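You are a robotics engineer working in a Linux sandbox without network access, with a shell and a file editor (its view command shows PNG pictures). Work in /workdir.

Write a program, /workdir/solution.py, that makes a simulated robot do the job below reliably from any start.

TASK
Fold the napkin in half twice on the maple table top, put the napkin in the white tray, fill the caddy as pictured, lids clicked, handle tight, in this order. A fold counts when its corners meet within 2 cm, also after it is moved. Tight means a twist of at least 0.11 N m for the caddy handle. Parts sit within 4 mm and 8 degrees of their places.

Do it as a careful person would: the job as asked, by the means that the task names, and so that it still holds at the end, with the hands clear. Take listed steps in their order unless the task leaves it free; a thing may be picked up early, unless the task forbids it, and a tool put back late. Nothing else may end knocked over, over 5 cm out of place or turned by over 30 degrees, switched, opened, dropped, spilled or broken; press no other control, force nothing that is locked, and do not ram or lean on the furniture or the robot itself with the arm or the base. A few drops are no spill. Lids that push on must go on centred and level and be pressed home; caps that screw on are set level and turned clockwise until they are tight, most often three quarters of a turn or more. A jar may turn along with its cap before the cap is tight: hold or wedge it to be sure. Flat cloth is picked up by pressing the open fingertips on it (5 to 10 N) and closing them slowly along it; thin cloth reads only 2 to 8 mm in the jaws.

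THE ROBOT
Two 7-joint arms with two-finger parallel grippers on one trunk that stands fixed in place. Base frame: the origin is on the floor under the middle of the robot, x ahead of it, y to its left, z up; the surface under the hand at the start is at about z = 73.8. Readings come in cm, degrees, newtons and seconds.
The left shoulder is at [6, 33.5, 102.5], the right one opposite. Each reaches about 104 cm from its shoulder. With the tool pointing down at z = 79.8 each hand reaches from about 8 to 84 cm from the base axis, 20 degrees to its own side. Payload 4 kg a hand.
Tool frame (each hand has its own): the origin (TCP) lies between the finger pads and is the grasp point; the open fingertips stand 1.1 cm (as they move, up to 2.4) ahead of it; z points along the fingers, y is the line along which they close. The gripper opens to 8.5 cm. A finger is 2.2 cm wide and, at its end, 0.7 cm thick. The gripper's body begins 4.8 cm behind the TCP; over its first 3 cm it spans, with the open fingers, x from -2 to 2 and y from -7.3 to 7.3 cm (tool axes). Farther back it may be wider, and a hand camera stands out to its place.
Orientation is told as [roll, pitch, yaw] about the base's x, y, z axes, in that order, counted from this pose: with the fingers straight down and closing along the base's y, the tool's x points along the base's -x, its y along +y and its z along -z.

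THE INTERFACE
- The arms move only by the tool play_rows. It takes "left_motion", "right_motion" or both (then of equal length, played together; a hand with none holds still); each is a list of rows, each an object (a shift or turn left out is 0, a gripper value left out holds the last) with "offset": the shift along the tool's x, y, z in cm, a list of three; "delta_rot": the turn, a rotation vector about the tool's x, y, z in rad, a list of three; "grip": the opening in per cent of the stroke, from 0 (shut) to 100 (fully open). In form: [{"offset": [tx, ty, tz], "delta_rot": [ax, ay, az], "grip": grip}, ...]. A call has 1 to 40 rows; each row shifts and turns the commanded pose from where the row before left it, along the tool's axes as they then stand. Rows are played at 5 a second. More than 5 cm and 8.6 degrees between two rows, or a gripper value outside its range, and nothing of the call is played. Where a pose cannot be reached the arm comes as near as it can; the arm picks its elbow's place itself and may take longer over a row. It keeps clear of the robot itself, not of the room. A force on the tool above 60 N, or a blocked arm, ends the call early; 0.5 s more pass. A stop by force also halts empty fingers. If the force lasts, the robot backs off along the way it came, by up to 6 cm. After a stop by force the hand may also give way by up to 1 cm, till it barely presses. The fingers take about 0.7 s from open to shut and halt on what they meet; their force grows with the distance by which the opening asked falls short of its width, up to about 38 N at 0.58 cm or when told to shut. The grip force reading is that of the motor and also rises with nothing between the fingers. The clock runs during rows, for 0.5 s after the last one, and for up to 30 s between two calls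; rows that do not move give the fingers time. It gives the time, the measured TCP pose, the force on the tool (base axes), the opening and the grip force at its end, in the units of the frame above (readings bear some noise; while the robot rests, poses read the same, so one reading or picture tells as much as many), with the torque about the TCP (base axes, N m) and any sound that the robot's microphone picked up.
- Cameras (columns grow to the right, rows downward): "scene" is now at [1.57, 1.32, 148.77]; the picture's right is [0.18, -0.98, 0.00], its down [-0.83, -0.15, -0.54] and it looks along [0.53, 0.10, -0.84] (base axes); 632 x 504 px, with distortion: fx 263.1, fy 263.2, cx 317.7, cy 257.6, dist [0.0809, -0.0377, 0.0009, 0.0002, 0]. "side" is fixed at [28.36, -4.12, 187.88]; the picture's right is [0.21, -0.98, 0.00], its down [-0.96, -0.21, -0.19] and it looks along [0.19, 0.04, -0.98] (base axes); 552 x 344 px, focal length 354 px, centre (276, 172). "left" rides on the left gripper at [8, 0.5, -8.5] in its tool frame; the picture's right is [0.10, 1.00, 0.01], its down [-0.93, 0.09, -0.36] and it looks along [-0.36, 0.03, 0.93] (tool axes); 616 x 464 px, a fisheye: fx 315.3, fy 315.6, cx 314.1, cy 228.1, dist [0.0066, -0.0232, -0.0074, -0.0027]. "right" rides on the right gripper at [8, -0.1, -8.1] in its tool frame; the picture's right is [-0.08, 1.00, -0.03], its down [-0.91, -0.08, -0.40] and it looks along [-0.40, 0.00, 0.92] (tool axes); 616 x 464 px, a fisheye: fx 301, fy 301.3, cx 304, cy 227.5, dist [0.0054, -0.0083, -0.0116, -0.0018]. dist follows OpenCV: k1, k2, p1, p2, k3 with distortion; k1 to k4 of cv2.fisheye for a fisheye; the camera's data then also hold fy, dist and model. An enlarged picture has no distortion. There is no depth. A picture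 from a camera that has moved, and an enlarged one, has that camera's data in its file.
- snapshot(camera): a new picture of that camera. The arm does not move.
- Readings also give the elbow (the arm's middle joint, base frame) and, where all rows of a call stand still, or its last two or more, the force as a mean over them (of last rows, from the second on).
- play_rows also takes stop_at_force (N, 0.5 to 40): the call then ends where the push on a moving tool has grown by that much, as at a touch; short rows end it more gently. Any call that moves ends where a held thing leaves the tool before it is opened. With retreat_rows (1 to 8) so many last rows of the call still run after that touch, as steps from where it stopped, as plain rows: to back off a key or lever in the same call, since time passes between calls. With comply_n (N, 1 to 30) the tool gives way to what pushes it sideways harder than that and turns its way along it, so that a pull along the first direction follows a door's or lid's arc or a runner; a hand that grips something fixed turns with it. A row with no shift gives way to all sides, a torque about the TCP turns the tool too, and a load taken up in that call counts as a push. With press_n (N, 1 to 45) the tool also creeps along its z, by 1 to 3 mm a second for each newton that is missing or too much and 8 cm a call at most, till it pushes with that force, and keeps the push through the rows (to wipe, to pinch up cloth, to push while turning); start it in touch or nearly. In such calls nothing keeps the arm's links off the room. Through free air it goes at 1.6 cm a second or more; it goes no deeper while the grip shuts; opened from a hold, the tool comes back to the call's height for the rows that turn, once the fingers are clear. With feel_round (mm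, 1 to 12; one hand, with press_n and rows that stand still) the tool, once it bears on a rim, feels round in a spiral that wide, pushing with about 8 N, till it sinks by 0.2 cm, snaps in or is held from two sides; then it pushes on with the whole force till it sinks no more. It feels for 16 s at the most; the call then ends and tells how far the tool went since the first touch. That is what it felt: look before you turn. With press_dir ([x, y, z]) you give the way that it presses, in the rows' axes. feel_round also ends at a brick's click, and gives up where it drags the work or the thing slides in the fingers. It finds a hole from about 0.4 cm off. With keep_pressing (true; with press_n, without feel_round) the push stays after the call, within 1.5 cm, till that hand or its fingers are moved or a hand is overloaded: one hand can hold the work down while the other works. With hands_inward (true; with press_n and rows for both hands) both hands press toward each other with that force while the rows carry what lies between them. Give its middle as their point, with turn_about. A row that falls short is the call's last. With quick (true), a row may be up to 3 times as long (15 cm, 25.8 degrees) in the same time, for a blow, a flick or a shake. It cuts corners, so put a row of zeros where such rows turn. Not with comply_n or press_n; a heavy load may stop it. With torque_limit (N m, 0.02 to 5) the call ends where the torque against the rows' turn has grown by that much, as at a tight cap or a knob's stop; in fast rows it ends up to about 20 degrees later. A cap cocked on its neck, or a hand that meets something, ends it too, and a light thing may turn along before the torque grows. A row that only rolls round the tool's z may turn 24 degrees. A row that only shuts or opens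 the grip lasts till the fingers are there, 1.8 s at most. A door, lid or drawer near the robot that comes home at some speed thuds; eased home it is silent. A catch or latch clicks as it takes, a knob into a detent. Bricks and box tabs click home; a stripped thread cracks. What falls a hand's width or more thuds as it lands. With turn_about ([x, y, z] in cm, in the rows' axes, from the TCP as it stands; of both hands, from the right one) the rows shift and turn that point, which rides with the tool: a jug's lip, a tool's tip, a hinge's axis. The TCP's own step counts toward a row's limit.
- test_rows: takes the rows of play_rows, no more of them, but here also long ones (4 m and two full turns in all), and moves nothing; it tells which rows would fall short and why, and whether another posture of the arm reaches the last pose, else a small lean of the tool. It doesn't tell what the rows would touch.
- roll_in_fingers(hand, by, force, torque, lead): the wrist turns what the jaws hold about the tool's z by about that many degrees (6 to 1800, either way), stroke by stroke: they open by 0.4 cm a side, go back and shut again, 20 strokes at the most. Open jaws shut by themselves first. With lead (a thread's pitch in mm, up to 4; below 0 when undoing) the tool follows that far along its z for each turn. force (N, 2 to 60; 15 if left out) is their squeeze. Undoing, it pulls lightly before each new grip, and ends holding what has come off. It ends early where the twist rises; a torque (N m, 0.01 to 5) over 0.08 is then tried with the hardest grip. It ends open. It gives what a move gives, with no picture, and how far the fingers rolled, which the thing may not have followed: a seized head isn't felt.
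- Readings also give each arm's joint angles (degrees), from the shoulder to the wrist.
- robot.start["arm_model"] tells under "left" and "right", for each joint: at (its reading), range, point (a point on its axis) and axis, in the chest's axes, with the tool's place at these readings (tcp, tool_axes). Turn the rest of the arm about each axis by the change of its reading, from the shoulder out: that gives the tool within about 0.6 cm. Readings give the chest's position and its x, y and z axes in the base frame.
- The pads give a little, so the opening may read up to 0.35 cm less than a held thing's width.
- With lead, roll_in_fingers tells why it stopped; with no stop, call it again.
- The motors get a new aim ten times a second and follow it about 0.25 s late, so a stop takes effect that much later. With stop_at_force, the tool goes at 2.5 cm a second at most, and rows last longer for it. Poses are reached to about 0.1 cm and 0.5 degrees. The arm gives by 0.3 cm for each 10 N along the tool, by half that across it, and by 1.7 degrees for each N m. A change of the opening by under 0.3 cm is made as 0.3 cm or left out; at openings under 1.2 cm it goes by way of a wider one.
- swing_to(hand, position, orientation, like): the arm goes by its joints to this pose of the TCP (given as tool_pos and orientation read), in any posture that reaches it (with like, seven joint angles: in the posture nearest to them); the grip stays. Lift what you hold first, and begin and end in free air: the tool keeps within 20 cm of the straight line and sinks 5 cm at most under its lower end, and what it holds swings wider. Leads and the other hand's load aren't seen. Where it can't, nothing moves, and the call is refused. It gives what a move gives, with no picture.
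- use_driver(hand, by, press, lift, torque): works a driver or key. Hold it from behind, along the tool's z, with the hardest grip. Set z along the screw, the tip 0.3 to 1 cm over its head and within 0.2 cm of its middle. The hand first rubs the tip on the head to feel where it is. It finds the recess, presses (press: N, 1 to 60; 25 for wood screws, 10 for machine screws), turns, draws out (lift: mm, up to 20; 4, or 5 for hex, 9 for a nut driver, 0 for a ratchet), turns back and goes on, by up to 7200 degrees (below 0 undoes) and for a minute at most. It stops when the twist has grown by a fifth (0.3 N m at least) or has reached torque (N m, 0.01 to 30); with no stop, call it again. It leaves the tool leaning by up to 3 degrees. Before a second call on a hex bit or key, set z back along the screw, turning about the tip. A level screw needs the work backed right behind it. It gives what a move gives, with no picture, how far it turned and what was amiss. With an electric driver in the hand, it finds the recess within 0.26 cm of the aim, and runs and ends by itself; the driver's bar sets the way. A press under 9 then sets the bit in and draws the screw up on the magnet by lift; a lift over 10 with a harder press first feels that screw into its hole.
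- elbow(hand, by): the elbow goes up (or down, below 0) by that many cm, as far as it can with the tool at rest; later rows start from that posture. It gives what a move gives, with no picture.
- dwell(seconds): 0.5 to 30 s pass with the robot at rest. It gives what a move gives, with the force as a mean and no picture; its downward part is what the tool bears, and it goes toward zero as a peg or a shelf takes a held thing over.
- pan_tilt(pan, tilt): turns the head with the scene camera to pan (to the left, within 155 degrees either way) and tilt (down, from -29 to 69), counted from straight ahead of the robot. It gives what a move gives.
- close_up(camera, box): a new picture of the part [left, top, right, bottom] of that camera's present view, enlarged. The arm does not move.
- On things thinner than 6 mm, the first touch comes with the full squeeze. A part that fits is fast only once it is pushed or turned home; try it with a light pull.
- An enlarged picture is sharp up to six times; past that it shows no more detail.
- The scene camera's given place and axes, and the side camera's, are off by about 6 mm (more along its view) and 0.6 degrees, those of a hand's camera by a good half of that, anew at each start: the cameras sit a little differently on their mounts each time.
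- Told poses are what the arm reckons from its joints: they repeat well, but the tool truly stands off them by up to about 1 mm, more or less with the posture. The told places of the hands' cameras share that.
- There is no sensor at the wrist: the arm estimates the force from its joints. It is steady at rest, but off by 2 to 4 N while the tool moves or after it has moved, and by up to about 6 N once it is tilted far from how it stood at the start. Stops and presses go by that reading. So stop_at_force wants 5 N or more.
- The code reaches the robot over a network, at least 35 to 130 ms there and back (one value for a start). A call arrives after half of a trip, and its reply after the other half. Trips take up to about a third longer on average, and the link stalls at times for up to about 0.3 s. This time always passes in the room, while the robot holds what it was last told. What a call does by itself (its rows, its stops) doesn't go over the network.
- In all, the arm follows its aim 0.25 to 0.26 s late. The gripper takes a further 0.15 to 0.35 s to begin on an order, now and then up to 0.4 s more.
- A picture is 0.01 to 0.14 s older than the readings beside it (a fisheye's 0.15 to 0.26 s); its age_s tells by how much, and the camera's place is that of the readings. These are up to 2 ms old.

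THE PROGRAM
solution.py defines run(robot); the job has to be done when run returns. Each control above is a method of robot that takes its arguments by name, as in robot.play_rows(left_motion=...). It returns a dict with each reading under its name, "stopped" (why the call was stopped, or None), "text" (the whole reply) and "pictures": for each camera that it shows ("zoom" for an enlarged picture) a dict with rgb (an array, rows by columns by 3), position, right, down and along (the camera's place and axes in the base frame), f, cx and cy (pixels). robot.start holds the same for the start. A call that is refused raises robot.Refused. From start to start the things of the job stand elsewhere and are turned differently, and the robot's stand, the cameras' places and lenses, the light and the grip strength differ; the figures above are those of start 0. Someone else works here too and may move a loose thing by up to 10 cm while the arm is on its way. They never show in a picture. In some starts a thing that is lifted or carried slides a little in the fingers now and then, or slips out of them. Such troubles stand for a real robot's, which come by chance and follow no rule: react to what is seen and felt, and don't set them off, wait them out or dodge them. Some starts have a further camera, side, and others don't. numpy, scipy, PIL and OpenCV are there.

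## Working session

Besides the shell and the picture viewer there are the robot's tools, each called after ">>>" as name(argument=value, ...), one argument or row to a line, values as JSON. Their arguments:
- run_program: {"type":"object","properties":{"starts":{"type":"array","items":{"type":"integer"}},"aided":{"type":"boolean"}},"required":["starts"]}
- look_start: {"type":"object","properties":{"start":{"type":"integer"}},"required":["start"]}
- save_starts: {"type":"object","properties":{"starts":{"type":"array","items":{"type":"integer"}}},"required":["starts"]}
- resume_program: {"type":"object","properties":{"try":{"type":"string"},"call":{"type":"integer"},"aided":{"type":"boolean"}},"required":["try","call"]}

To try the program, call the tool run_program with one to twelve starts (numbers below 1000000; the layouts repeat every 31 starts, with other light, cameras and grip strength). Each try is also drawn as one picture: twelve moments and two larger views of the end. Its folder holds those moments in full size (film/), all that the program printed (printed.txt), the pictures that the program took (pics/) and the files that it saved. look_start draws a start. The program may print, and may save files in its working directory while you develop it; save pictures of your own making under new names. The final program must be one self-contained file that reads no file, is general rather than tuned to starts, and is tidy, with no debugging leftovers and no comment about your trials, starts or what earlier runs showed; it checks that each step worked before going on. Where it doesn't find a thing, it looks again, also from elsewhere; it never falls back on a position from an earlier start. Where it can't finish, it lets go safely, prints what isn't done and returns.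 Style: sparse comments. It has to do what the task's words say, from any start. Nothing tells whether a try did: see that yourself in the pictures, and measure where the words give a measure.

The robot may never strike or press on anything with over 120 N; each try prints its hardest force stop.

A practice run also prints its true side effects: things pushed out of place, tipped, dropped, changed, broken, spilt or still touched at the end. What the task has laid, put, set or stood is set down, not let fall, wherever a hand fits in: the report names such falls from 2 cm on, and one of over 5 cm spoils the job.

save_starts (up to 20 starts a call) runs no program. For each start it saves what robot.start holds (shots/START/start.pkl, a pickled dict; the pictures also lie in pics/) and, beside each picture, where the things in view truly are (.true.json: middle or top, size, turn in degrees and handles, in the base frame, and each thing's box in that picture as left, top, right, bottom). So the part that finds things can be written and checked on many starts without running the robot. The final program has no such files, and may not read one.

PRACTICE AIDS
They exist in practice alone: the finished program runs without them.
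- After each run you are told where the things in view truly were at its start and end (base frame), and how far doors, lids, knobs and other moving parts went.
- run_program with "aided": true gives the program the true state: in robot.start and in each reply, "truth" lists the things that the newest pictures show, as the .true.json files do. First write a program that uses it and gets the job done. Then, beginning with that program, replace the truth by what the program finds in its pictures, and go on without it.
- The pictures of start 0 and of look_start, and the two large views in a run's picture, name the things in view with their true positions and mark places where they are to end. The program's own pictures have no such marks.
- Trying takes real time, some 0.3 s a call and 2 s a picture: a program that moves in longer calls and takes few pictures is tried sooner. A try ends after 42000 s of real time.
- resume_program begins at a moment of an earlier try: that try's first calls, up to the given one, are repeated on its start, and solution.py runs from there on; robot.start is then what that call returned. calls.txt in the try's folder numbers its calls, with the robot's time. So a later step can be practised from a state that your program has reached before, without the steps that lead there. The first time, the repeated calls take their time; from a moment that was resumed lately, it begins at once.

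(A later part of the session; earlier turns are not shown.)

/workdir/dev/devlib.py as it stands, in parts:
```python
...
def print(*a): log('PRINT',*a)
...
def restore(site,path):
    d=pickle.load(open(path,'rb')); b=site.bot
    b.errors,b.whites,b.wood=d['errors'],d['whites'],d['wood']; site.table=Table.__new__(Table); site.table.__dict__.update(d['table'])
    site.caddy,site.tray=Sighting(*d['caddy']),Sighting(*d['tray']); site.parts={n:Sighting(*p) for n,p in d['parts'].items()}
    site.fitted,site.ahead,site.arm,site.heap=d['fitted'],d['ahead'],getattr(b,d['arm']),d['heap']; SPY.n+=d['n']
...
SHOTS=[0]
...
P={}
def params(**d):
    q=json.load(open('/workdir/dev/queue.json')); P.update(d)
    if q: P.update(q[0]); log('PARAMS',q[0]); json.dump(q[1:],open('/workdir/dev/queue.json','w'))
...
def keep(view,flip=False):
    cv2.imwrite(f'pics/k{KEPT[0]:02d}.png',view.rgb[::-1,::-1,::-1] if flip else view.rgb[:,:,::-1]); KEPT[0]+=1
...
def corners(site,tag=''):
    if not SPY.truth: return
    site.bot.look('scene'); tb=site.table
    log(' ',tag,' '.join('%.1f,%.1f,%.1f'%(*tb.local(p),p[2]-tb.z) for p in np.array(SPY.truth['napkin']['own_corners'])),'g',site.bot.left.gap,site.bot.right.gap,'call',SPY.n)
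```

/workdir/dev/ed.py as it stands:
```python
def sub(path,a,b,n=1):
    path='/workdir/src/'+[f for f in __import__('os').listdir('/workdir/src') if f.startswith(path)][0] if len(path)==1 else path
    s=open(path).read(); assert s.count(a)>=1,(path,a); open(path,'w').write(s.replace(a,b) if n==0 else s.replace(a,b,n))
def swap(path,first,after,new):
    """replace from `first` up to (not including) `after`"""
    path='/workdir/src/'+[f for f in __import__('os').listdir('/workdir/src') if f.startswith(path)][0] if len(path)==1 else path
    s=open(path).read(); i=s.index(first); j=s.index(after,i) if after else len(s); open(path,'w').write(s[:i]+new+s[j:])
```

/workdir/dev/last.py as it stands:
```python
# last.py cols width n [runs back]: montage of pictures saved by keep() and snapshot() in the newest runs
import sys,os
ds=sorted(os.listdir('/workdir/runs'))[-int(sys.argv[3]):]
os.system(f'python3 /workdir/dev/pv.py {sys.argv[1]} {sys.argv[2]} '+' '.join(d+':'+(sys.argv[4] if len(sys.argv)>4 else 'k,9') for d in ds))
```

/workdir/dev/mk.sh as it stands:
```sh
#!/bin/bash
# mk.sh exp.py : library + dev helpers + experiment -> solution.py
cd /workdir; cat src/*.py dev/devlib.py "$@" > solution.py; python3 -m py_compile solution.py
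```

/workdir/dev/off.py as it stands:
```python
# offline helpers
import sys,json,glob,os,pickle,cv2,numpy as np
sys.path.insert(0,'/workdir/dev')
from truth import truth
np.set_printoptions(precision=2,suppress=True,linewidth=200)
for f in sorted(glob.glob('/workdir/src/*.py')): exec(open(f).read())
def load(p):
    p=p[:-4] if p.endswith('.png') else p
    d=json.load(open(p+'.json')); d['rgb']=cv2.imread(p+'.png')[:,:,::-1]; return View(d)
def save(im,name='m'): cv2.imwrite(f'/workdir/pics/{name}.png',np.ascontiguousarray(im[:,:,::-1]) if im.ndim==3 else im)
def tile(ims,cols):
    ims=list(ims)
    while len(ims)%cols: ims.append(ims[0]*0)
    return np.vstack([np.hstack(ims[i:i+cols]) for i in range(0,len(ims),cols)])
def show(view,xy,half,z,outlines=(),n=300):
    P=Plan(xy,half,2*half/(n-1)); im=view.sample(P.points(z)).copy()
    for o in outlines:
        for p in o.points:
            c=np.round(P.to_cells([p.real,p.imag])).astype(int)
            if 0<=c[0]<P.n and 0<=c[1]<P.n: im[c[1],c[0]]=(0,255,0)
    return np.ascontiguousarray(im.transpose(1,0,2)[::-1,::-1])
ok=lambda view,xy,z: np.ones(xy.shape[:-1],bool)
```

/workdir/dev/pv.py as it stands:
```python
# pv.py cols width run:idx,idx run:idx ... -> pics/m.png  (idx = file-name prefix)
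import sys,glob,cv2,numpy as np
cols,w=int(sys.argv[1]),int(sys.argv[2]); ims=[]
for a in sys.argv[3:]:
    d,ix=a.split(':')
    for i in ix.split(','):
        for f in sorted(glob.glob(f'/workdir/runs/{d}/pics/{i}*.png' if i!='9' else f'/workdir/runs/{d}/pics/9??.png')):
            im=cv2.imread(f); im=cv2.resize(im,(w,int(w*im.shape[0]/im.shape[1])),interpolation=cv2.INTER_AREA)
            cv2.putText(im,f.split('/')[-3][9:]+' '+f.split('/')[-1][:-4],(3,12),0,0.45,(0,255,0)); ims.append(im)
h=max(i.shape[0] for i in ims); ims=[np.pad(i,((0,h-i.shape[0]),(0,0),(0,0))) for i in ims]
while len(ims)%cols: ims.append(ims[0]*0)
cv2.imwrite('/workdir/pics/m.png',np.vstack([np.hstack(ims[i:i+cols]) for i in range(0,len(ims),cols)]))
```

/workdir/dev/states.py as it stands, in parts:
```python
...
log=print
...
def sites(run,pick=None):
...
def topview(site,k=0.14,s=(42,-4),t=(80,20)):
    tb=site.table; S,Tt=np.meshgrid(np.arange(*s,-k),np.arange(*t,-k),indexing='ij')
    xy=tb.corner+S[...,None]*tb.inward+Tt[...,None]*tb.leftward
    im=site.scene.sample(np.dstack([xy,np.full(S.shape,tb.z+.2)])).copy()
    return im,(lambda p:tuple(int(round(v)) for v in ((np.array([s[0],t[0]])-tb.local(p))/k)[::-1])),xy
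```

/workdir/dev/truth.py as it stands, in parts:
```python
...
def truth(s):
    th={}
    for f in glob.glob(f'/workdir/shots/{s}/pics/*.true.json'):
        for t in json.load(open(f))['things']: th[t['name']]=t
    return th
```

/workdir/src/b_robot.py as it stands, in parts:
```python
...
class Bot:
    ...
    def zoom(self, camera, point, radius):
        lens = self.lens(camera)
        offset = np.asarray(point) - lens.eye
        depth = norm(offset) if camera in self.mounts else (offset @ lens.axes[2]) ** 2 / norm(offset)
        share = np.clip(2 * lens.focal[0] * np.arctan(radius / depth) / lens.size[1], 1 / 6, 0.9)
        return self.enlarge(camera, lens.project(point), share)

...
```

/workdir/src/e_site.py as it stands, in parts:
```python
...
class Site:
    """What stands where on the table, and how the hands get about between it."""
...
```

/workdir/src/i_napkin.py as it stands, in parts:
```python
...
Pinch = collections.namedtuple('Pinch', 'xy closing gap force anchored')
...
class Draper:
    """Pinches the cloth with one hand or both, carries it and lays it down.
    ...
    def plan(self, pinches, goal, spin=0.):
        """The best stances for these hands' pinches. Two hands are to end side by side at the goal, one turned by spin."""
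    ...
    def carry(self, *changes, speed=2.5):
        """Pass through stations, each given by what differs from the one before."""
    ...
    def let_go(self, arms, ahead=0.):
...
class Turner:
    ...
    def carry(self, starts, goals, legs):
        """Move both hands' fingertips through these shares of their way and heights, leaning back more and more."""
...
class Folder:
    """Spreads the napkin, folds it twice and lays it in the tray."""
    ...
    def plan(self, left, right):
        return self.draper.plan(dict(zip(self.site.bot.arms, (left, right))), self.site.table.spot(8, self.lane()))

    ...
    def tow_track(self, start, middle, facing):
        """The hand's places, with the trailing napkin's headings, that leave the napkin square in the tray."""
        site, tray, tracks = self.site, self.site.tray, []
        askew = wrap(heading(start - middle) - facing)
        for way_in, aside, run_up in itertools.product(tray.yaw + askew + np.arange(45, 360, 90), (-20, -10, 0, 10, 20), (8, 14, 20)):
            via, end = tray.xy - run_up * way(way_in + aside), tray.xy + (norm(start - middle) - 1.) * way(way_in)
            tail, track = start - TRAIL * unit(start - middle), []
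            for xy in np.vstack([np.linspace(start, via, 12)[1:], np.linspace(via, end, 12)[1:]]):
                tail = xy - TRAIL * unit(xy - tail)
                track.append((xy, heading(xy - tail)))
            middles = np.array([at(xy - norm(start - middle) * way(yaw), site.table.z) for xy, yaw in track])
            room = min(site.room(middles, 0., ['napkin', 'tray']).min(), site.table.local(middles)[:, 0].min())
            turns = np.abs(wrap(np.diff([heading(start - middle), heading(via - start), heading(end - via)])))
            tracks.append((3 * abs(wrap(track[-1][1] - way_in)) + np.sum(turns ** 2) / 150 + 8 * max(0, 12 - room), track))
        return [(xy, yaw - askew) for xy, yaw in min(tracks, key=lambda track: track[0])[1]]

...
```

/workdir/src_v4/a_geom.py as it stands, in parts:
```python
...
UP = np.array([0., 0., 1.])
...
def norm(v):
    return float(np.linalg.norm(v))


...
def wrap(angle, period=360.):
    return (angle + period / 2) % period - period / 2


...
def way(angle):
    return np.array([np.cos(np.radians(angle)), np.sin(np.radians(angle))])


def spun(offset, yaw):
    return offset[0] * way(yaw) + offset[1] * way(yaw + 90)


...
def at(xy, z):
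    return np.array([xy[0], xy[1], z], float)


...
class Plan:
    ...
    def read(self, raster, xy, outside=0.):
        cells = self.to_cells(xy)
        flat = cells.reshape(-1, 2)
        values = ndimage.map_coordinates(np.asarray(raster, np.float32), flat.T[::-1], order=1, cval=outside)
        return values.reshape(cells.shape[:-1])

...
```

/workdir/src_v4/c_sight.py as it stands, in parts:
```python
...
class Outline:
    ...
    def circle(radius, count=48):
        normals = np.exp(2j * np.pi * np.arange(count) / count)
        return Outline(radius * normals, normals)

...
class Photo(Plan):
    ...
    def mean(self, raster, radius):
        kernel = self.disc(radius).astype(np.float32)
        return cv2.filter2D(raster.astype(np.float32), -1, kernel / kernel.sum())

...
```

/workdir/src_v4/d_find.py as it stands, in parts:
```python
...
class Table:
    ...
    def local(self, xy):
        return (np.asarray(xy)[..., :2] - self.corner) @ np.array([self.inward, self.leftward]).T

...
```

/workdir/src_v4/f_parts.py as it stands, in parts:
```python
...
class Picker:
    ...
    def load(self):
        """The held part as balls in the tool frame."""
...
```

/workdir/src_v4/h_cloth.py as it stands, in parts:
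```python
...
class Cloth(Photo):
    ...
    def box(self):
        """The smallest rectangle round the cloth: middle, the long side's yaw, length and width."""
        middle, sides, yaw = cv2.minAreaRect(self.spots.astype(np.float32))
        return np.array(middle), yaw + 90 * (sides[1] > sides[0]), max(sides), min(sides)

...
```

```bash
cd /workdir && cat > dev/t4.py <<'EOF'
@guarded
def run(bot):
    params(a=1.75,b=0.9,closing=180,gap=4.7,force=10,anchored=True)
    site=Site(bot); restore(site,'/workdir/runs/067_start25/state_20.pkl'); tb=site.table; L,R=bot.arms; SHOTS[0]=30
    D=Draper(site); F=Folder.__new__(Folder); F.site=site; F.draper=D
    middle,corner,yaw=pickle.load(open('/workdir/dev/sq.pkl','rb'))
    pinch=Pinch(corner-spun((P['a'],P['b']),yaw),yaw+P['closing'],P['gap'],P['force'],P['anchored'])
    start=pinch.xy+pinch.anchored*pinch.gap/2*way(pinch.closing); facing=yaw+45
    track=F.tow_track(start,middle,facing)
    D.pinch(D.plan({L:pinch},site.tray.xy,wrap(track[-1][1]-facing)),facing)
    D.carry(dict(height=2.5, pitch=-15), speed=1); corners(site,'up'); keep(bot.zoom('scene',at(middle,tb.z),13))
    D.carry(*(dict(xy=xy, yaw=y, height=5, pitch=-30) for xy, y in track[:-2]), speed=1.5)
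    D.carry(dict(xy=track[-1][0], yaw=track[-1][1], height=1.5, pitch=-20), speed=1)
    D.let_go(D.held,1.5); corners(site,'end'); keep(bot.zoom('scene',at(site.tray.xy,tb.z),14))
    c=np.array(SPY.truth['napkin']['own_corners']); log('spread',np.linalg.norm(c[:,None]-c,axis=2).max().round(2),'mid',tb.local(SPY.truth['napkin'].get('centre',[0,0]))-tb.local(site.tray.xy))
EOF
cat > dev/q5.py <<'EOF'
exec(open('/workdir/dev/states.py').read())
for j,site in sites('067_start25',[-1]):
    tb,c=site.table,site.cloth
    middle,yaw,*sz=c.box(); yaw=tb.yaw+wrap(yaw-tb.yaw,90)
    al,ac=((c.spots-middle)@way(yaw+np.array([0,90]))).T
    print(yaw-tb.yaw,sz,[ (x,al[abs(ac-x)<1].min().round(1),al[abs(ac-x)<1].max().round(1)) for x in (-6,-3,0,3,6.5)],[ (x,ac[abs(al-x)<1].min().round(1),ac[abs(al-x)<1].max().round(1)) for x in (-6,-3,0,3,6)])
    corner=middle+spun((al[abs(ac)<3].max()-0.35,ac[abs(al-4)<2].max()-0.1),yaw)
    mid=c.spots.mean(0)-0.2*way(yaw); print(tb.local(corner),tb.local(mid))
    pickle.dump((mid,corner,yaw),open('/workdir/dev/sq.pkl','wb'))
    im,px,_=topview(site,0.04,(22,-2),(47,21)); cv2.circle(im,px(corner),5,(255,0,0),2); cv2.imwrite('/workdir/pics/m.png',im[:,:,::-1])
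EOF
dev/mk.sh dev/t4.py; python3 dev/q5.py
echo '[{}, {"a":0.9,"b":1.75,"closing":270}, {"a":1.7,"b":1.7,"closing":135,"gap":7.5,"force":7,"anchored":false},{"a":3.2,"gap":5.4}]' > dev/queue.json
```

```text
9.274758055588649 [17.39171600341797, 16.510074615478516] [(-6, np.float64(-8.7), np.float64(8.2)), (-3, np.float64(-8.7), np.float64(8.1)), (0, np.float64(-8.7), np.float64(7.9)), (3, np.float64(-8.7), np.float64(7.8)), (6.5, np.float64(-8.7), np.float64(8.6))] [(-6, np.float64(-8.3), np.float64(8.1)), (-3, np.float64(-8.2), np.float64(8.1)), (0, np.float64(-8.1), np.float64(8.2)), (3, np.float64(-8.1), np.float64(8.2)), (6, np.float64(-8.1), np.float64(8.2))]
[15.61 43.91] [ 8.86 34.62]
```

View /workdir/pics/m.png

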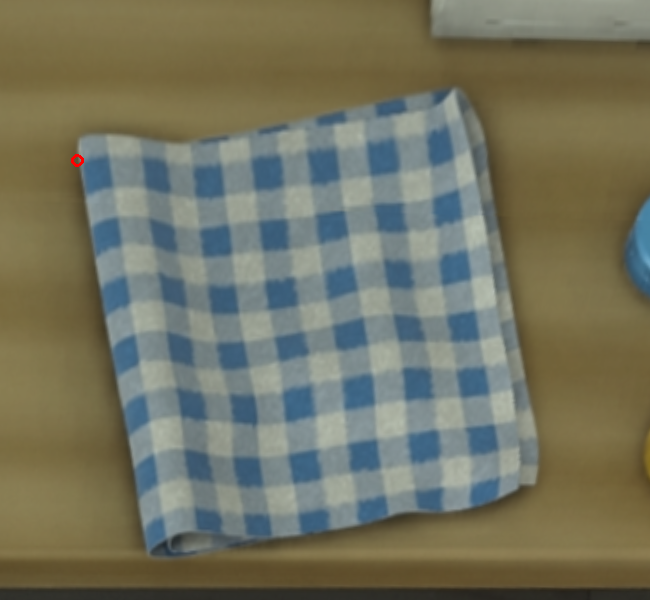

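>>> resume_program(
  try="067_start25",
  call=188,
  aided=true,
)

```text
start 25: the program ran to its end; ended at 357 s after 19 calls; force stops 0; side effects: none; picture: runs/069_start25/film.png
truly, at the start (base frame, cm): napkin middle [69.4, 0.8, 76.4], its own corners [[61.2, 11.2, 76.5], [64.7, 2.5, 74.4], [81.5, -6.9, 74.4], [66.6, 1.4, 74.6]], 24% lying open; maple table top top [74.7, 38.1, 74.3], turned -88.0 degrees; tray top [57.7, 28.6, 74.7], turned -103.0 degrees; sprinkle caddy middle [69.8, -22.6, 76.1], turned -88.0 degrees; pink sprinkle shaker middle [58.1, -33.7, 77.3], turned 103.0 degrees; blue sprinkle shaker middle [74.8, -35.1, 77.3], turned -36.0 degrees; yellow sprinkle shaker middle [56.5, -19.1, 77.3], turned 103.0 degrees; purple sprinkle shaker middle [63.5, -42.0, 77.3], turned -84.0 degrees; pink shaker lid middle [54.5, -39.3, 75.0], turned 60.0 degrees; blue shaker lid middle [49.3, -6.8, 75.0], turned 97.0 degrees; yellow shaker lid middle [46.8, -27.5, 75.0], turned 123.0 degrees; purple shaker lid middle [46.4, -13.9, 75.0], turned 161.0 degrees; caddy handle middle [88.5, -41.1, 75.7], turned -16.0 degrees; white tray middle [57.7, 28.6, 75.3], turned -103.0 degrees; white pack middle [56.5, 47.1, 75.3], turned -110.0 degrees
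truly, at the end (base frame, cm): napkin middle [57.1, 26.9, 75.1], its own corners [[49.8, 19.3, 76.9], [51.2, 20.5, 76.2], [51.5, 18.8, 77.1], [49.9, 19.7, 76.5]], 27% lying open; maple table top top [74.7, 38.1, 74.3], turned -88.0 degrees; tray top [57.7, 28.6, 74.7], turned -103.0 degrees; sprinkle caddy middle [69.8, -22.6, 76.1], turned -88.0 degrees; pink sprinkle shaker middle [58.1, -33.7, 77.3], turned 103.0 degrees; blue sprinkle shaker middle [74.8, -35.1, 77.3], turned -36.0 degrees; yellow sprinkle shaker middle [50.1, -33.6, 77.3], turned 93.0 degrees; purple sprinkle shaker middle [63.5, -42.0, 77.3], turned -84.0 degrees; pink shaker lid middle [54.5, -39.3, 75.0], turned 60.0 degrees; blue shaker lid middle [54.8, -26.4, 75.0], turned 127.0 degrees; yellow shaker lid middle [46.8, -27.5, 75.0], turned 123.0 degrees; purple shaker lid middle [67.2, -35.0, 75.0], turned 171.0 degrees; caddy handle middle [88.5, -41.1, 75.7], turned -16.0 degrees; pink pack middle [52.1, 58.1, 75.3], turned -86.0 degrees; white pack middle [56.5, 47.1, 75.3], turned -110.0 degrees; pink pretzel box left front ear middle [49.0, 71.9, 74.4], turned to -0.0 degrees (shut 90.0, open 0.0)
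truly, parts that move: pink pretzel box left front ear turns from 90 (shut) to 0 (open) degrees: -0 at the start, -0 to -0 on the way, -0 at the end
```

>>> resume_program(
  try="067_start25",
  call=188,
  aided=true,
)

```text
start 25: the program ran to its end; ended at 357 s after 20 calls; force stops 0; side effects: none; picture: runs/070_start25/film.png
truly, at the start (base frame, cm): napkin middle [69.4, 0.8, 76.4], its own corners [[61.2, 11.2, 76.5], [64.7, 2.5, 74.4], [81.5, -6.9, 74.4], [66.6, 1.4, 74.6]], 24% lying open; maple table top top [74.7, 38.1, 74.3], turned -88.0 degrees; tray top [57.7, 28.6, 74.7], turned -103.0 degrees; sprinkle caddy middle [69.8, -22.6, 76.1], turned -88.0 degrees; pink sprinkle shaker middle [58.1, -33.7, 77.3], turned 103.0 degrees; blue sprinkle shaker middle [74.8, -35.1, 77.3], turned -36.0 degrees; yellow sprinkle shaker middle [56.5, -19.1, 77.3], turned 103.0 degrees; purple sprinkle shaker middle [63.5, -42.0, 77.3], turned -84.0 degrees; pink shaker lid middle [54.5, -39.3, 75.0], turned 60.0 degrees; blue shaker lid middle [49.3, -6.8, 75.0], turned 97.0 degrees; yellow shaker lid middle [46.8, -27.5, 75.0], turned 123.0 degrees; purple shaker lid middle [46.4, -13.9, 75.0], turned 161.0 degrees; caddy handle middle [88.5, -41.1, 75.7], turned -16.0 degrees; white tray middle [57.7, 28.6, 75.3], turned -103.0 degrees; white pack middle [56.5, 47.1, 75.3], turned -110.0 degrees
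truly, at the end (base frame, cm): napkin middle [57.5, 26.8, 75.2], its own corners [[60.7, 17.1, 76.7], [59.4, 17.9, 76.5], [61.4, 17.1, 75.8], [60.0, 17.4, 76.5]], 25% lying open; maple table top top [74.7, 38.1, 74.3], turned -88.0 degrees; tray top [57.7, 28.6, 74.7], turned -103.0 degrees; sprinkle caddy middle [69.8, -22.6, 76.1], turned -88.0 degrees; pink sprinkle shaker middle [58.1, -33.7, 77.3], turned 103.0 degrees; blue sprinkle shaker middle [74.8, -35.1, 77.3], turned -36.0 degrees; yellow sprinkle shaker middle [50.1, -33.6, 77.3], turned 93.0 degrees; purple sprinkle shaker middle [63.5, -42.0, 77.3], turned -84.0 degrees; pink shaker lid middle [54.5, -39.3, 75.0], turned 60.0 degrees; blue shaker lid middle [54.8, -26.4, 75.0], turned 127.0 degrees; yellow shaker lid middle [46.8, -27.5, 75.0], turned 123.0 degrees; purple shaker lid middle [67.2, -35.0, 75.0], turned 171.0 degrees; caddy handle middle [88.5, -41.1, 75.7], turned -16.0 degrees; pink pack middle [52.1, 58.1, 75.3], turned -86.0 degrees; white pack middle [56.5, 47.1, 75.3], turned -110.0 degrees; pink pretzel box left front ear middle [49.0, 71.9, 74.4], turned to -0.0 degrees (shut 90.0, open 0.0)
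truly, parts that move: pink pretzel box left front ear turns from 90 (shut) to 0 (open) degrees: -0 at the start, -0 to -0 on the way, -0 at the end
```

```bash
cd /workdir && for d in $(ls runs | tail -2); do grep -v "^  #" runs/$d/log.txt | cut -c1-200; grep press_n runs/$d/log.txt | cut -c1-170; done; python3 dev/last.py 4 390 2 k
```

```text
PARAMS {}
pinched 1 [('left', [14.0, 42.7], 0.88)]
  up 3.2,25.6,0.1 2.5,26.4,1.0 3.1,25.3,0.1 3.0,26.5,0.2 g 0.15 5.04 call 194
  end 8.8,65.9,2.6 10.3,67.0,1.9 10.5,65.3,2.8 8.9,66.3,2.2 g 3.17 5.04 call 202
spread 1.97 mid [-0.34 -1.73]
  #192 play_rows {'press_n': 10} r27.3 t338.1 L [53.92, -4.13, 77.07] [-0.4, 0.1, 101.9] F[2.3, 3.1, 10.3] g0.88 j[40, 56, 6, 70, -5, 55, 44] 
PARAMS {'a': 0.9, 'b': 1.75, 'closing': 270}
pinched 2 [('left', [15.0, 42.0], 0.64)]
  up 2.5,26.3,0.1 1.7,27.1,1.0 2.1,26.1,0.1 2.6,27.3,0.2 g 0.24 5.04 call 194
  end 19.6,63.2,2.4 18.4,64.1,2.2 20.3,63.2,1.5 18.9,63.6,2.2 g 3.23 5.04 call 203
spread 2.26 mid [ 0.05 -1.85]
  #192 play_rows {'press_n': 10} r16.0 t337.6 L [57.51, -6.51, 76.93] [0.4, 0.6, -168.9] F[-1.1, 4.6, 10.0] g0.64 j[41, 61, 8, 57, -7, 61, -44] 
```

View /workdir/pics/m.png

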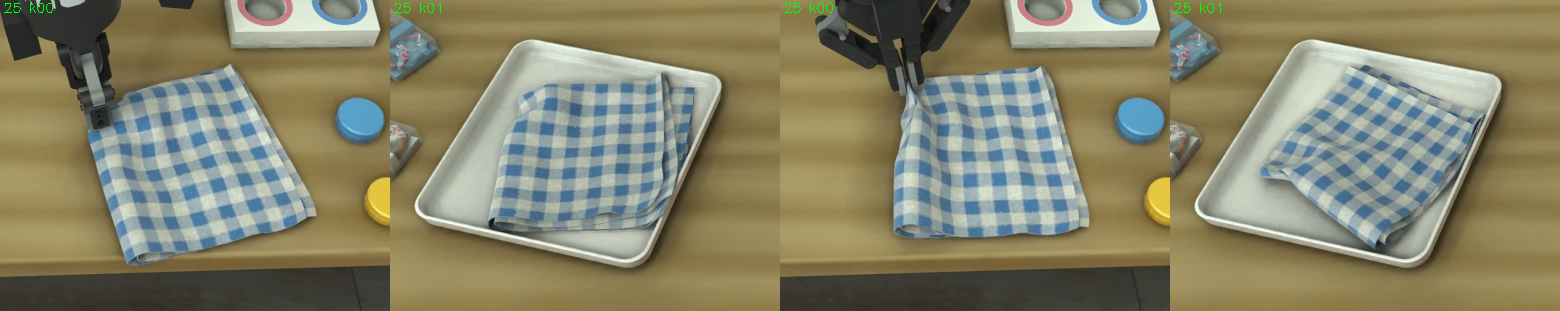

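>>> resume_program(
  try="067_start25",
  call=188,
  aided=true,
)

```text
start 25: the program ran to its end; ended at 362 s after 19 calls; force stops 0; side effects: none; picture: runs/071_start25/film.png
truly, at the start (base frame, cm): napkin middle [69.4, 0.8, 76.4], its own corners [[61.2, 11.2, 76.5], [64.7, 2.5, 74.4], [81.5, -6.9, 74.4], [66.6, 1.4, 74.6]], 24% lying open; maple table top top [74.7, 38.1, 74.3], turned -88.0 degrees; tray top [57.7, 28.6, 74.7], turned -103.0 degrees; sprinkle caddy middle [69.8, -22.6, 76.1], turned -88.0 degrees; pink sprinkle shaker middle [58.1, -33.7, 77.3], turned 103.0 degrees; blue sprinkle shaker middle [74.8, -35.1, 77.3], turned -36.0 degrees; yellow sprinkle shaker middle [56.5, -19.1, 77.3], turned 103.0 degrees; purple sprinkle shaker middle [63.5, -42.0, 77.3], turned -84.0 degrees; pink shaker lid middle [54.5, -39.3, 75.0], turned 60.0 degrees; blue shaker lid middle [49.3, -6.8, 75.0], turned 97.0 degrees; yellow shaker lid middle [46.8, -27.5, 75.0], turned 123.0 degrees; purple shaker lid middle [46.4, -13.9, 75.0], turned 161.0 degrees; caddy handle middle [88.5, -41.1, 75.7], turned -16.0 degrees; white tray middle [57.7, 28.6, 75.3], turned -103.0 degrees; white pack middle [56.5, 47.1, 75.3], turned -110.0 degrees
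truly, at the end (base frame, cm): napkin middle [56.2, 28.5, 75.3], its own corners [[60.6, 18.1, 74.9], [58.5, 19.3, 75.7], [60.3, 18.8, 75.0], [59.8, 18.6, 75.0]], 25% lying open; maple table top top [74.7, 38.1, 74.3], turned -88.0 degrees; tray top [57.7, 28.6, 74.7], turned -103.0 degrees; sprinkle caddy middle [69.8, -22.6, 76.1], turned -88.0 degrees; pink sprinkle shaker middle [58.1, -33.7, 77.3], turned 103.0 degrees; blue sprinkle shaker middle [74.8, -35.1, 77.3], turned -36.0 degrees; yellow sprinkle shaker middle [50.1, -33.6, 77.3], turned 93.0 degrees; purple sprinkle shaker middle [63.5, -42.0, 77.3], turned -84.0 degrees; pink shaker lid middle [54.5, -39.3, 75.0], turned 60.0 degrees; blue shaker lid middle [54.8, -26.4, 75.0], turned 127.0 degrees; yellow shaker lid middle [46.8, -27.5, 75.0], turned 123.0 degrees; purple shaker lid middle [67.2, -35.0, 75.0], turned 171.0 degrees; caddy handle middle [88.5, -41.1, 75.7], turned -16.0 degrees; pink pack middle [52.1, 58.1, 75.3], turned -86.0 degrees; white pack middle [56.5, 47.1, 75.3], turned -110.0 degrees; pink pretzel box left front ear middle [49.0, 71.9, 74.4], turned to -0.0 degrees (shut 90.0, open 0.0)
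truly, parts that move: pink pretzel box left front ear turns from 90 (shut) to 0 (open) degrees: -0 at the start, -0 to -0 on the way, -0 at the end
```

>>> resume_program(
  try="067_start25",
  call=188,
  aided=true,
)

```text
start 25: the program ran to its end; ended at 361 s after 19 calls; force stops 0; side effects: none; picture: runs/072_start25/film.png
truly, at the start (base frame, cm): napkin middle [69.4, 0.8, 76.4], its own corners [[61.2, 11.2, 76.5], [64.7, 2.5, 74.4], [81.5, -6.9, 74.4], [66.6, 1.4, 74.6]], 24% lying open; maple table top top [74.7, 38.1, 74.3], turned -88.0 degrees; tray top [57.7, 28.6, 74.7], turned -103.0 degrees; sprinkle caddy middle [69.8, -22.6, 76.1], turned -88.0 degrees; pink sprinkle shaker middle [58.1, -33.7, 77.3], turned 103.0 degrees; blue sprinkle shaker middle [74.8, -35.1, 77.3], turned -36.0 degrees; yellow sprinkle shaker middle [56.5, -19.1, 77.3], turned 103.0 degrees; purple sprinkle shaker middle [63.5, -42.0, 77.3], turned -84.0 degrees; pink shaker lid middle [54.5, -39.3, 75.0], turned 60.0 degrees; blue shaker lid middle [49.3, -6.8, 75.0], turned 97.0 degrees; yellow shaker lid middle [46.8, -27.5, 75.0], turned 123.0 degrees; purple shaker lid middle [46.4, -13.9, 75.0], turned 161.0 degrees; caddy handle middle [88.5, -41.1, 75.7], turned -16.0 degrees; white tray middle [57.7, 28.6, 75.3], turned -103.0 degrees; white pack middle [56.5, 47.1, 75.3], turned -110.0 degrees
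truly, at the end (base frame, cm): napkin middle [57.1, 29.1, 75.7], its own corners [[49.5, 20.1, 74.9], [54.9, 21.5, 75.1], [56.6, 20.8, 75.0], [49.6, 20.8, 75.0]], 25% lying open; maple table top top [74.7, 38.1, 74.3], turned -88.0 degrees; tray top [57.7, 28.6, 74.7], turned -103.0 degrees; sprinkle caddy middle [69.8, -22.6, 76.1], turned -88.0 degrees; pink sprinkle shaker middle [58.1, -33.7, 77.3], turned 103.0 degrees; blue sprinkle shaker middle [74.8, -35.1, 77.3], turned -36.0 degrees; yellow sprinkle shaker middle [50.1, -33.6, 77.3], turned 93.0 degrees; purple sprinkle shaker middle [63.5, -42.0, 77.3], turned -84.0 degrees; pink shaker lid middle [54.5, -39.3, 75.0], turned 60.0 degrees; blue shaker lid middle [54.8, -26.4, 75.0], turned 127.0 degrees; yellow shaker lid middle [46.8, -27.5, 75.0], turned 123.0 degrees; purple shaker lid middle [67.2, -35.0, 75.0], turned 171.0 degrees; caddy handle middle [88.5, -41.1, 75.7], turned -16.0 degrees; pink pack middle [52.1, 58.1, 75.3], turned -86.0 degrees; white pack middle [56.5, 47.1, 75.3], turned -110.0 degrees; pink pretzel box left front ear middle [49.0, 71.9, 74.4], turned to -0.0 degrees (shut 90.0, open 0.0)
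truly, parts that move: pink pretzel box left front ear turns from 90 (shut) to 0 (open) degrees: -0 at the start, -0 to -0 on the way, -0 at the end
```

```bash
cd /workdir && for d in $(ls runs | tail -2); do grep -v "^  #" runs/$d/log.txt | cut -c1-200; grep press_n runs/$d/log.txt | cut -c1-170; done; python3 dev/last.py 4 390 2 k
```

```text
PARAMS {'a': 1.7, 'b': 1.7, 'closing': 135, 'gap': 7.5, 'force': 7, 'anchored': False}
pinched 2 [('left', [14.2, 42.0], 0.48)]
  up 3.4,26.7,0.1 2.8,28.9,0.7 3.5,26.8,0.2 3.4,27.8,0.2 g 0.48 5.04 call 194
  end 19.6,64.2,0.6 17.5,65.5,1.4 19.3,64.9,0.7 18.8,64.8,0.7 g 3.37 5.04 call 202
spread 2.55 mid [-1.18 -0.1 ]
  #192 play_rows {'press_n': 7} r41.9 t342.5 L [56.3, -4.47, 76.72] [-0.1, 0.0, 56.7] F[-1.6, 1.9, 7.9] g0.48 j[38, 59, 3, 63, -3, 58, 88] 
PARAMS {'a': 3.2, 'gap': 5.4}
pinched 1 [('left', [12.6, 42.5], 0.53)]
  up 4.8,25.6,0.1 5.6,27.1,0.7 6.6,25.9,0.1 4.5,26.4,0.2 g 0.24 5.04 call 194
  end 8.6,66.7,0.6 14.0,67.9,0.8 15.7,67.1,0.7 8.7,67.4,0.7 g 3.23 5.04 call 202
spread 7.14 mid [-0.26  0.47]
  #192 play_rows {'press_n': 10} r23.0 t341.1 L [52.17, -4.53, 77.1] [-0.3, 0.5, 102.0] F[2.1, 1.9, 9.6] g0.53 j[42, 54, 6, 73, -6, 52, 44] 
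```

View /workdir/pics/m.png

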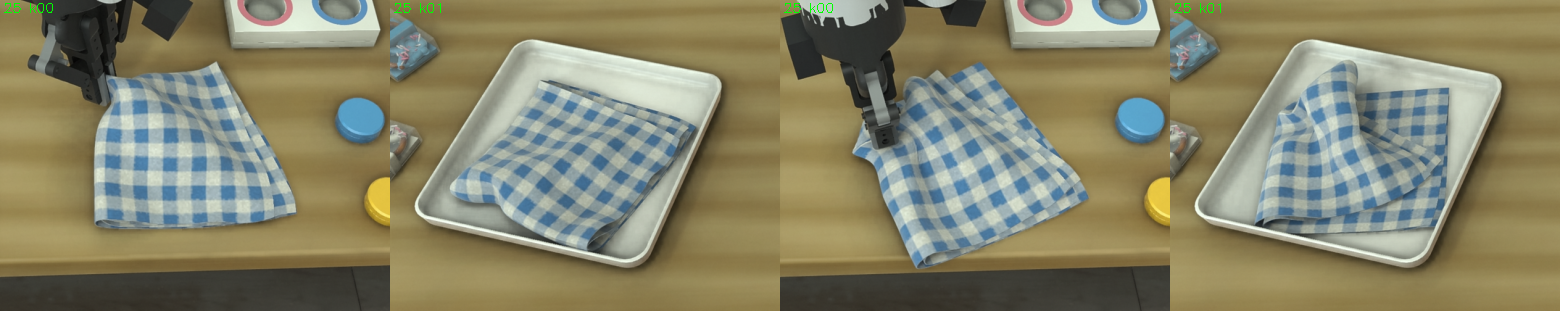

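```bash
cd /workdir && python3 - <<'EOF'
exec(open('dev/ed.py').read())
sub('dev/t4.py',"keep(bot.zoom('scene',at(middle,tb.z),13))","D.carry(dict(height=5,pitch=-30),speed=1); keep(bot.zoom('scene',L.tip-3*UP,7))")
sub('i',"(norm(start - middle) - 1.)","(norm(start - middle) + 0.7)")
EOF
dev/mk.sh dev/t4.py; echo '[{"b":0.0}, {"b":0.0,"a":1.2,"gap":4.7}]' > dev/queue.json
```

```text
(no output)
```

>>> resume_program(
  try="067_start25",
  call=188,
  aided=true,
)

```text
start 25: the program ran to its end; ended at 358 s after 20 calls; force stops 0; side effects: none; picture: runs/073_start25/film.png
truly, at the start (base frame, cm): napkin middle [69.4, 0.8, 76.4], its own corners [[61.2, 11.2, 76.5], [64.7, 2.5, 74.4], [81.5, -6.9, 74.4], [66.6, 1.4, 74.6]], 24% lying open; maple table top top [74.7, 38.1, 74.3], turned -88.0 degrees; tray top [57.7, 28.6, 74.7], turned -103.0 degrees; sprinkle caddy middle [69.8, -22.6, 76.1], turned -88.0 degrees; pink sprinkle shaker middle [58.1, -33.7, 77.3], turned 103.0 degrees; blue sprinkle shaker middle [74.8, -35.1, 77.3], turned -36.0 degrees; yellow sprinkle shaker middle [56.5, -19.1, 77.3], turned 103.0 degrees; purple sprinkle shaker middle [63.5, -42.0, 77.3], turned -84.0 degrees; pink shaker lid middle [54.5, -39.3, 75.0], turned 60.0 degrees; blue shaker lid middle [49.3, -6.8, 75.0], turned 97.0 degrees; yellow shaker lid middle [46.8, -27.5, 75.0], turned 123.0 degrees; purple shaker lid middle [46.4, -13.9, 75.0], turned 161.0 degrees; caddy handle middle [88.5, -41.1, 75.7], turned -16.0 degrees; white tray middle [57.7, 28.6, 75.3], turned -103.0 degrees; white pack middle [56.5, 47.1, 75.3], turned -110.0 degrees
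truly, at the end (base frame, cm): napkin middle [58.4, 28.9, 75.1], its own corners [[50.5, 20.6, 75.0], [51.9, 22.7, 75.5], [52.1, 20.7, 74.9], [50.6, 21.5, 75.1]], 26% lying open; maple table top top [74.7, 38.1, 74.3], turned -88.0 degrees; tray top [57.7, 28.6, 74.7], turned -103.0 degrees; sprinkle caddy middle [69.8, -22.6, 76.1], turned -88.0 degrees; pink sprinkle shaker middle [58.1, -33.7, 77.3], turned 103.0 degrees; blue sprinkle shaker middle [74.8, -35.1, 77.3], turned -36.0 degrees; yellow sprinkle shaker middle [50.1, -33.6, 77.3], turned 93.0 degrees; purple sprinkle shaker middle [63.5, -42.0, 77.3], turned -84.0 degrees; pink shaker lid middle [54.5, -39.3, 75.0], turned 60.0 degrees; blue shaker lid middle [54.8, -26.4, 75.0], turned 127.0 degrees; yellow shaker lid middle [46.8, -27.5, 75.0], turned 123.0 degrees; purple shaker lid middle [67.2, -35.0, 75.0], turned 171.0 degrees; caddy handle middle [88.5, -41.1, 75.7], turned -16.0 degrees; pink pack middle [52.1, 58.1, 75.3], turned -86.0 degrees; white pack middle [56.5, 47.1, 75.3], turned -110.0 degrees; pink pretzel box left front ear middle [49.0, 71.9, 74.4], turned to -0.0 degrees (shut 90.0, open 0.0)
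truly, parts that move: pink pretzel box left front ear turns from 90 (shut) to 0 (open) degrees: -0 at the start, -0 to -0 on the way, -0 at the end
```

```bash
cd /workdir && cat > dev/s.sh <<'EOF'
#!/bin/bash
cd /workdir; for d in $(ls runs | tail -${1:-1}); do echo $d; grep -v "^  #" runs/$d/log.txt | cut -c1-200; grep -E "press_n|REFUSED|stopped" runs/$d/log.txt | cut -c1-170; done; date
EOF
chmod +x dev/s.sh; dev/s.sh; python3 dev/last.py 2 600 1 k
```

```text
073_start25
PARAMS {'b': 0.0}
pinched 1 [('left', [13.9, 43.6], 0.59)]
  up 3.0,25.6,0.1 3.1,26.7,0.9 3.8,25.2,0.1 2.9,26.5,0.3 g 0.15 5.04 call 194
  end 9.6,67.1,0.7 11.1,69.2,1.2 11.2,67.2,0.6 9.7,68.0,0.8 g 3.17 5.04 call 203
spread 2.57 mid [1.04 0.21]
  #192 play_rows {'press_n': 10} r15.3 t335.8 L [53.81, -3.28, 76.98] [-0.8, 0.3, 102.0] F[2.7, 2.8, 10.3] g0.59 j[39, 55, 4, 72, -4, 53, 43] 
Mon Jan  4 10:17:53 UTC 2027
```

View /workdir/pics/m.png

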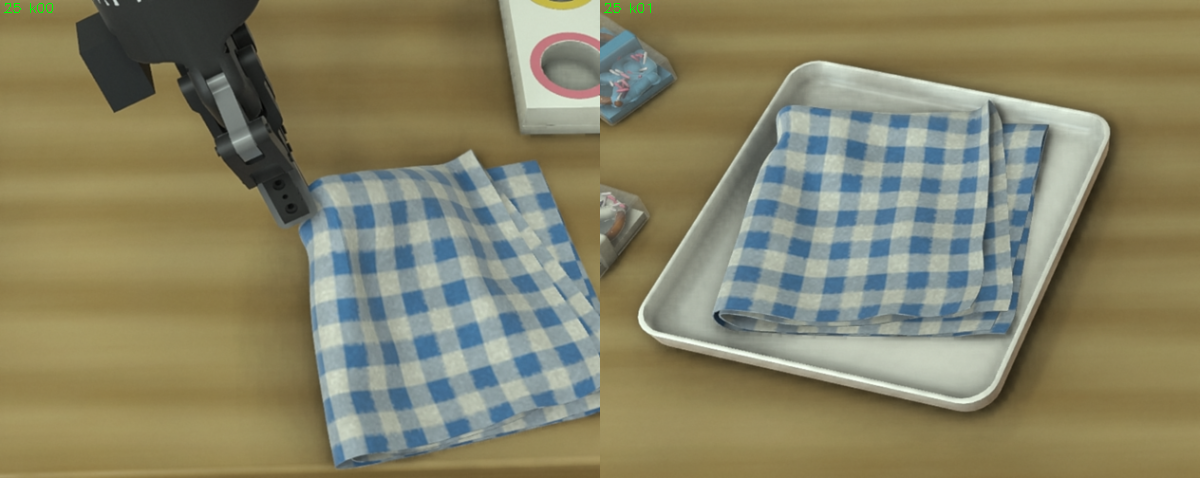

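```bash
cd /workdir
cat dev/fk.py; python3 - <<'EOF'
import pickle
s=pickle.load(open('/workdir/shots/29/start.pkl','rb'))
for k,v in s['arm_model']['left'].items(): print(k,v)
print(s['arm_model']['right']['range'])
EOF
ls runs | grep -E "start(29|23|22|5)$"; sed -n '/^class Table/,/^def /p' src/d_find.py
```

```text
exec(open('/workdir/dev/off.py').read())
def fk(model,q):
    P=np.array(model['point'],float); A=np.array(model['axis'],float); P=np.vstack([P,model['tcp']])
    for i in range(7):
        R=turn(A[i],q[i]-model['at'][i]); P[i+1:]=(P[i+1:]-P[i])@R.T+P[i]; A[i+1:]=A[i+1:]@R.T
    return P+[0,0,102.5]
if __name__=='__main__':
    s=pickle.load(open('/workdir/dev/starts/2.pkl','rb')); m=s['arm_model']
    print(m['left']['range'], m['left']['axis'][0])
    print(fk(m['left'],[67, 73, 56, 50, -36, 84, 66]).round(0).tolist()); print(fk(m['right'],[0, 90, -100, 59, 94, 98, 27]).round(0).tolist())
    import re
    for r in ('059_start2','059_start7'):
      for l in open(f'/workdir/runs/{r}/log.txt'):
        if 'press_n' in l:
            js=re.findall(r'j(\[[^]]*\])',l)
            if len(js)==2: print(l[:7],[fk(m[h],eval(j))[[3,5]].round(0).tolist() for h,j in zip(('left','right'),js)])
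at [15.98, 20.62, -21.25, 77.02, 7.38, 83.64, 143.08]
range [[-175.0, 175.0], [-126.0, 126.0], [-175.0, 175.0], [2.0, 145.0], [-175.0, 175.0], [-117.0, 117.0], [-175.0, 175.0]]
point [[6.0, 33.0, -12.84], [6.15, 33.52, 0.0], [13.45, 32.09, 19.69], [20.2, 29.54, 39.46], [36.42, 16.62, 37.26], [44.84, 10.3, 36.1], [44.84, 10.27, 19.35]]
axis [[0.0, 0.0, -1.0], [0.2754, 0.9613, 0.0], [0.3386, -0.097, 0.9359], [0.5827, 0.8026, -0.1276], [0.796, -0.5953, -0.1097], [0.5989, 0.8008, 0.0], [0.0009, -0.0007, -1.0]]
slides [False, False, False, False, False, False, False]
tcp [44.86, 10.26, 5.15]
tool_axes [[-1.0, -0.0022, -0.0009], [-0.0022, 1.0, -0.0007], [0.0009, -0.0007, -1.0]]
[[-175.0, 175.0], [-126.0, 126.0], [-175.0, 175.0], [2.0, 145.0], [-175.0, 175.0], [-117.0, 117.0], [-175.0, 175.0]]
027_start22
027_start23
027_start29
033_start22
class Table:
    """The table top with the leaflets on it. Its own axes run inward from the front edge and left from the end."""

    def __init__(self, view, z):
        self.z = z
        photo = Photo(view, view.on_plane(view.centre, z), 90, z, 0.4)
        warm = (photo.rgb.max(2) > 70) & is_warm(photo.tint)
        self.wood = np.median(photo.tint[warm].real) + 1j * np.median(photo.tint[warm].imag)
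        wooden = (self.woodiness(photo.tint) > 0.55) & (photo.rgb.max(2) > 0.45 * np.median(photo.rgb[warm].max(1)))
        labels, count = ndimage.label(cv2.morphologyEx(wooden.astype(np.uint8), cv2.MORPH_OPEN, photo.disc(1.2)))
        top = labels == 1 + np.argmax(ndimage.sum(wooden, labels, np.arange(count) + 1))
        self._find_edges(view, photo.xy[top & ~ndimage.binary_erosion(top)])
        self._find_boards(photo, wooden)

    def woodiness(self, shade):
        return (shade * np.conj(self.wood)).real / abs(self.wood) ** 2

    def _find_edges(self, view, border):
        def support(yaw):
            depths = border @ way(yaw)
            counts, bins = np.histogram(depths, np.arange(5, np.median(depths), 0.8))
            return counts.max(), yaw, bins[counts.argmax()] + 0.4

        _, yaw, depth = max(support(yaw) for yaw in heading(view.axes[2]) + np.arange(-35, 35, 0.25))
        line = border[np.abs(border @ way(yaw) - depth) < 0.8]
        self.yaw = yaw - np.degrees(np.polyfit(line @ way(yaw + 90), line @ way(yaw), 1)[0])
        self.inward, self.leftward = way(self.yaw), way(self.yaw + 90)
        underside = view.on_plane(view.project(at(line.mean(0), self.z)), self.z - TABLE_THICKNESS)
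        depths, sides = (border - underside) @ self.inward, border @ self.leftward
        ends = [sides[np.abs(depths - d) < 1].min() for d in range(4, 40, 2) if np.any(np.abs(depths - d) < 1)]
        self.corner = (underside @ self.inward) * self.inward + np.median(ends) * self.leftward

    def _find_boards(self, photo, wooden):
        paper = (np.abs(photo.tint) < 0.15) & (photo.rgb.min(2) > 50)
        along = 1j * np.arange(-BOARD_HALF, BOARD_HALF, 0.4)
        ends = np.r_[along[:8], along[-8:]]
        yaws = self.yaw + np.arange(-40, 41, 2)
        scores = []
        for spin in np.exp(1j * np.radians(yaws)):
            behind = photo.gather(paper, np.add.outer(np.r_[along, ends, ends], [0.4, 1.2, 2.]) * spin)
            before = photo.gather(wooden, np.add.outer(along, [-0.6, -1.4]) * spin)
            beside = photo.gather(wooden, (ends * 1.17 + 1) * spin)
            scores.append(behind * (0.7 * before + 0.3 * beside))
        depth = self.local(photo.xy)[..., 0]
        score = np.max(scores, 0) * (depth > 25) * (depth < TABLE_DEPTH - 8)
        self.boards = [(xy, yaws[np.argmax(scores, 0)[cell]]) for xy, cell, _ in photo.peaks(score, 0.55, 2, 35)]

    def local(self, xy):
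        return (np.asarray(xy)[..., :2] - self.corner) @ np.array([self.inward, self.leftward]).T

    def spot(self, depth, side):
        return self.corner + depth * self.inward + side * self.leftward

    def in_view(self, view, xy, z):
        """Which places lie over the table and are not hidden by a leaflet."""
        depth, side = np.moveaxis(self.local(xy), -1, 0)
        seen = (depth > -1) & (depth < TABLE_DEPTH) & (side > -1.5)
        for foot, yaw in self.boards:
            normal = at(way(yaw), -BOARD_SLOPE)
            behind = (xy - foot) @ normal[:2] + (z - self.z) * normal[2]
            share = behind / (behind - (view.eye - at(foot, self.z)) @ normal + 1e-9)
            across = (xy + (view.eye[:2] - xy) * share[..., None] - foot) @ way(yaw + 90)
            height = z + (view.eye[2] - z) * share - self.z
            seen &= ~((share > 0) & (share < 1) & (np.abs(across) < BOARD_HALF) & (height < BOARD_HEIGHT))
        return seen
```

```bash
cd /workdir && ls runs/027_start29/film | tail -5; python3 - <<'EOF'
import cv2
im=cv2.imread('/workdir/runs/027_start29/film.png'); print(im.shape); h=im.shape[0]
cv2.imwrite('/workdir/pics/m.png',im[int(h*0.55):])
EOF
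```

```text
07_18s.png
08_25s.png
09_32s.png
10_32s.png
11_34s.png
(1000, 1280, 3)
```

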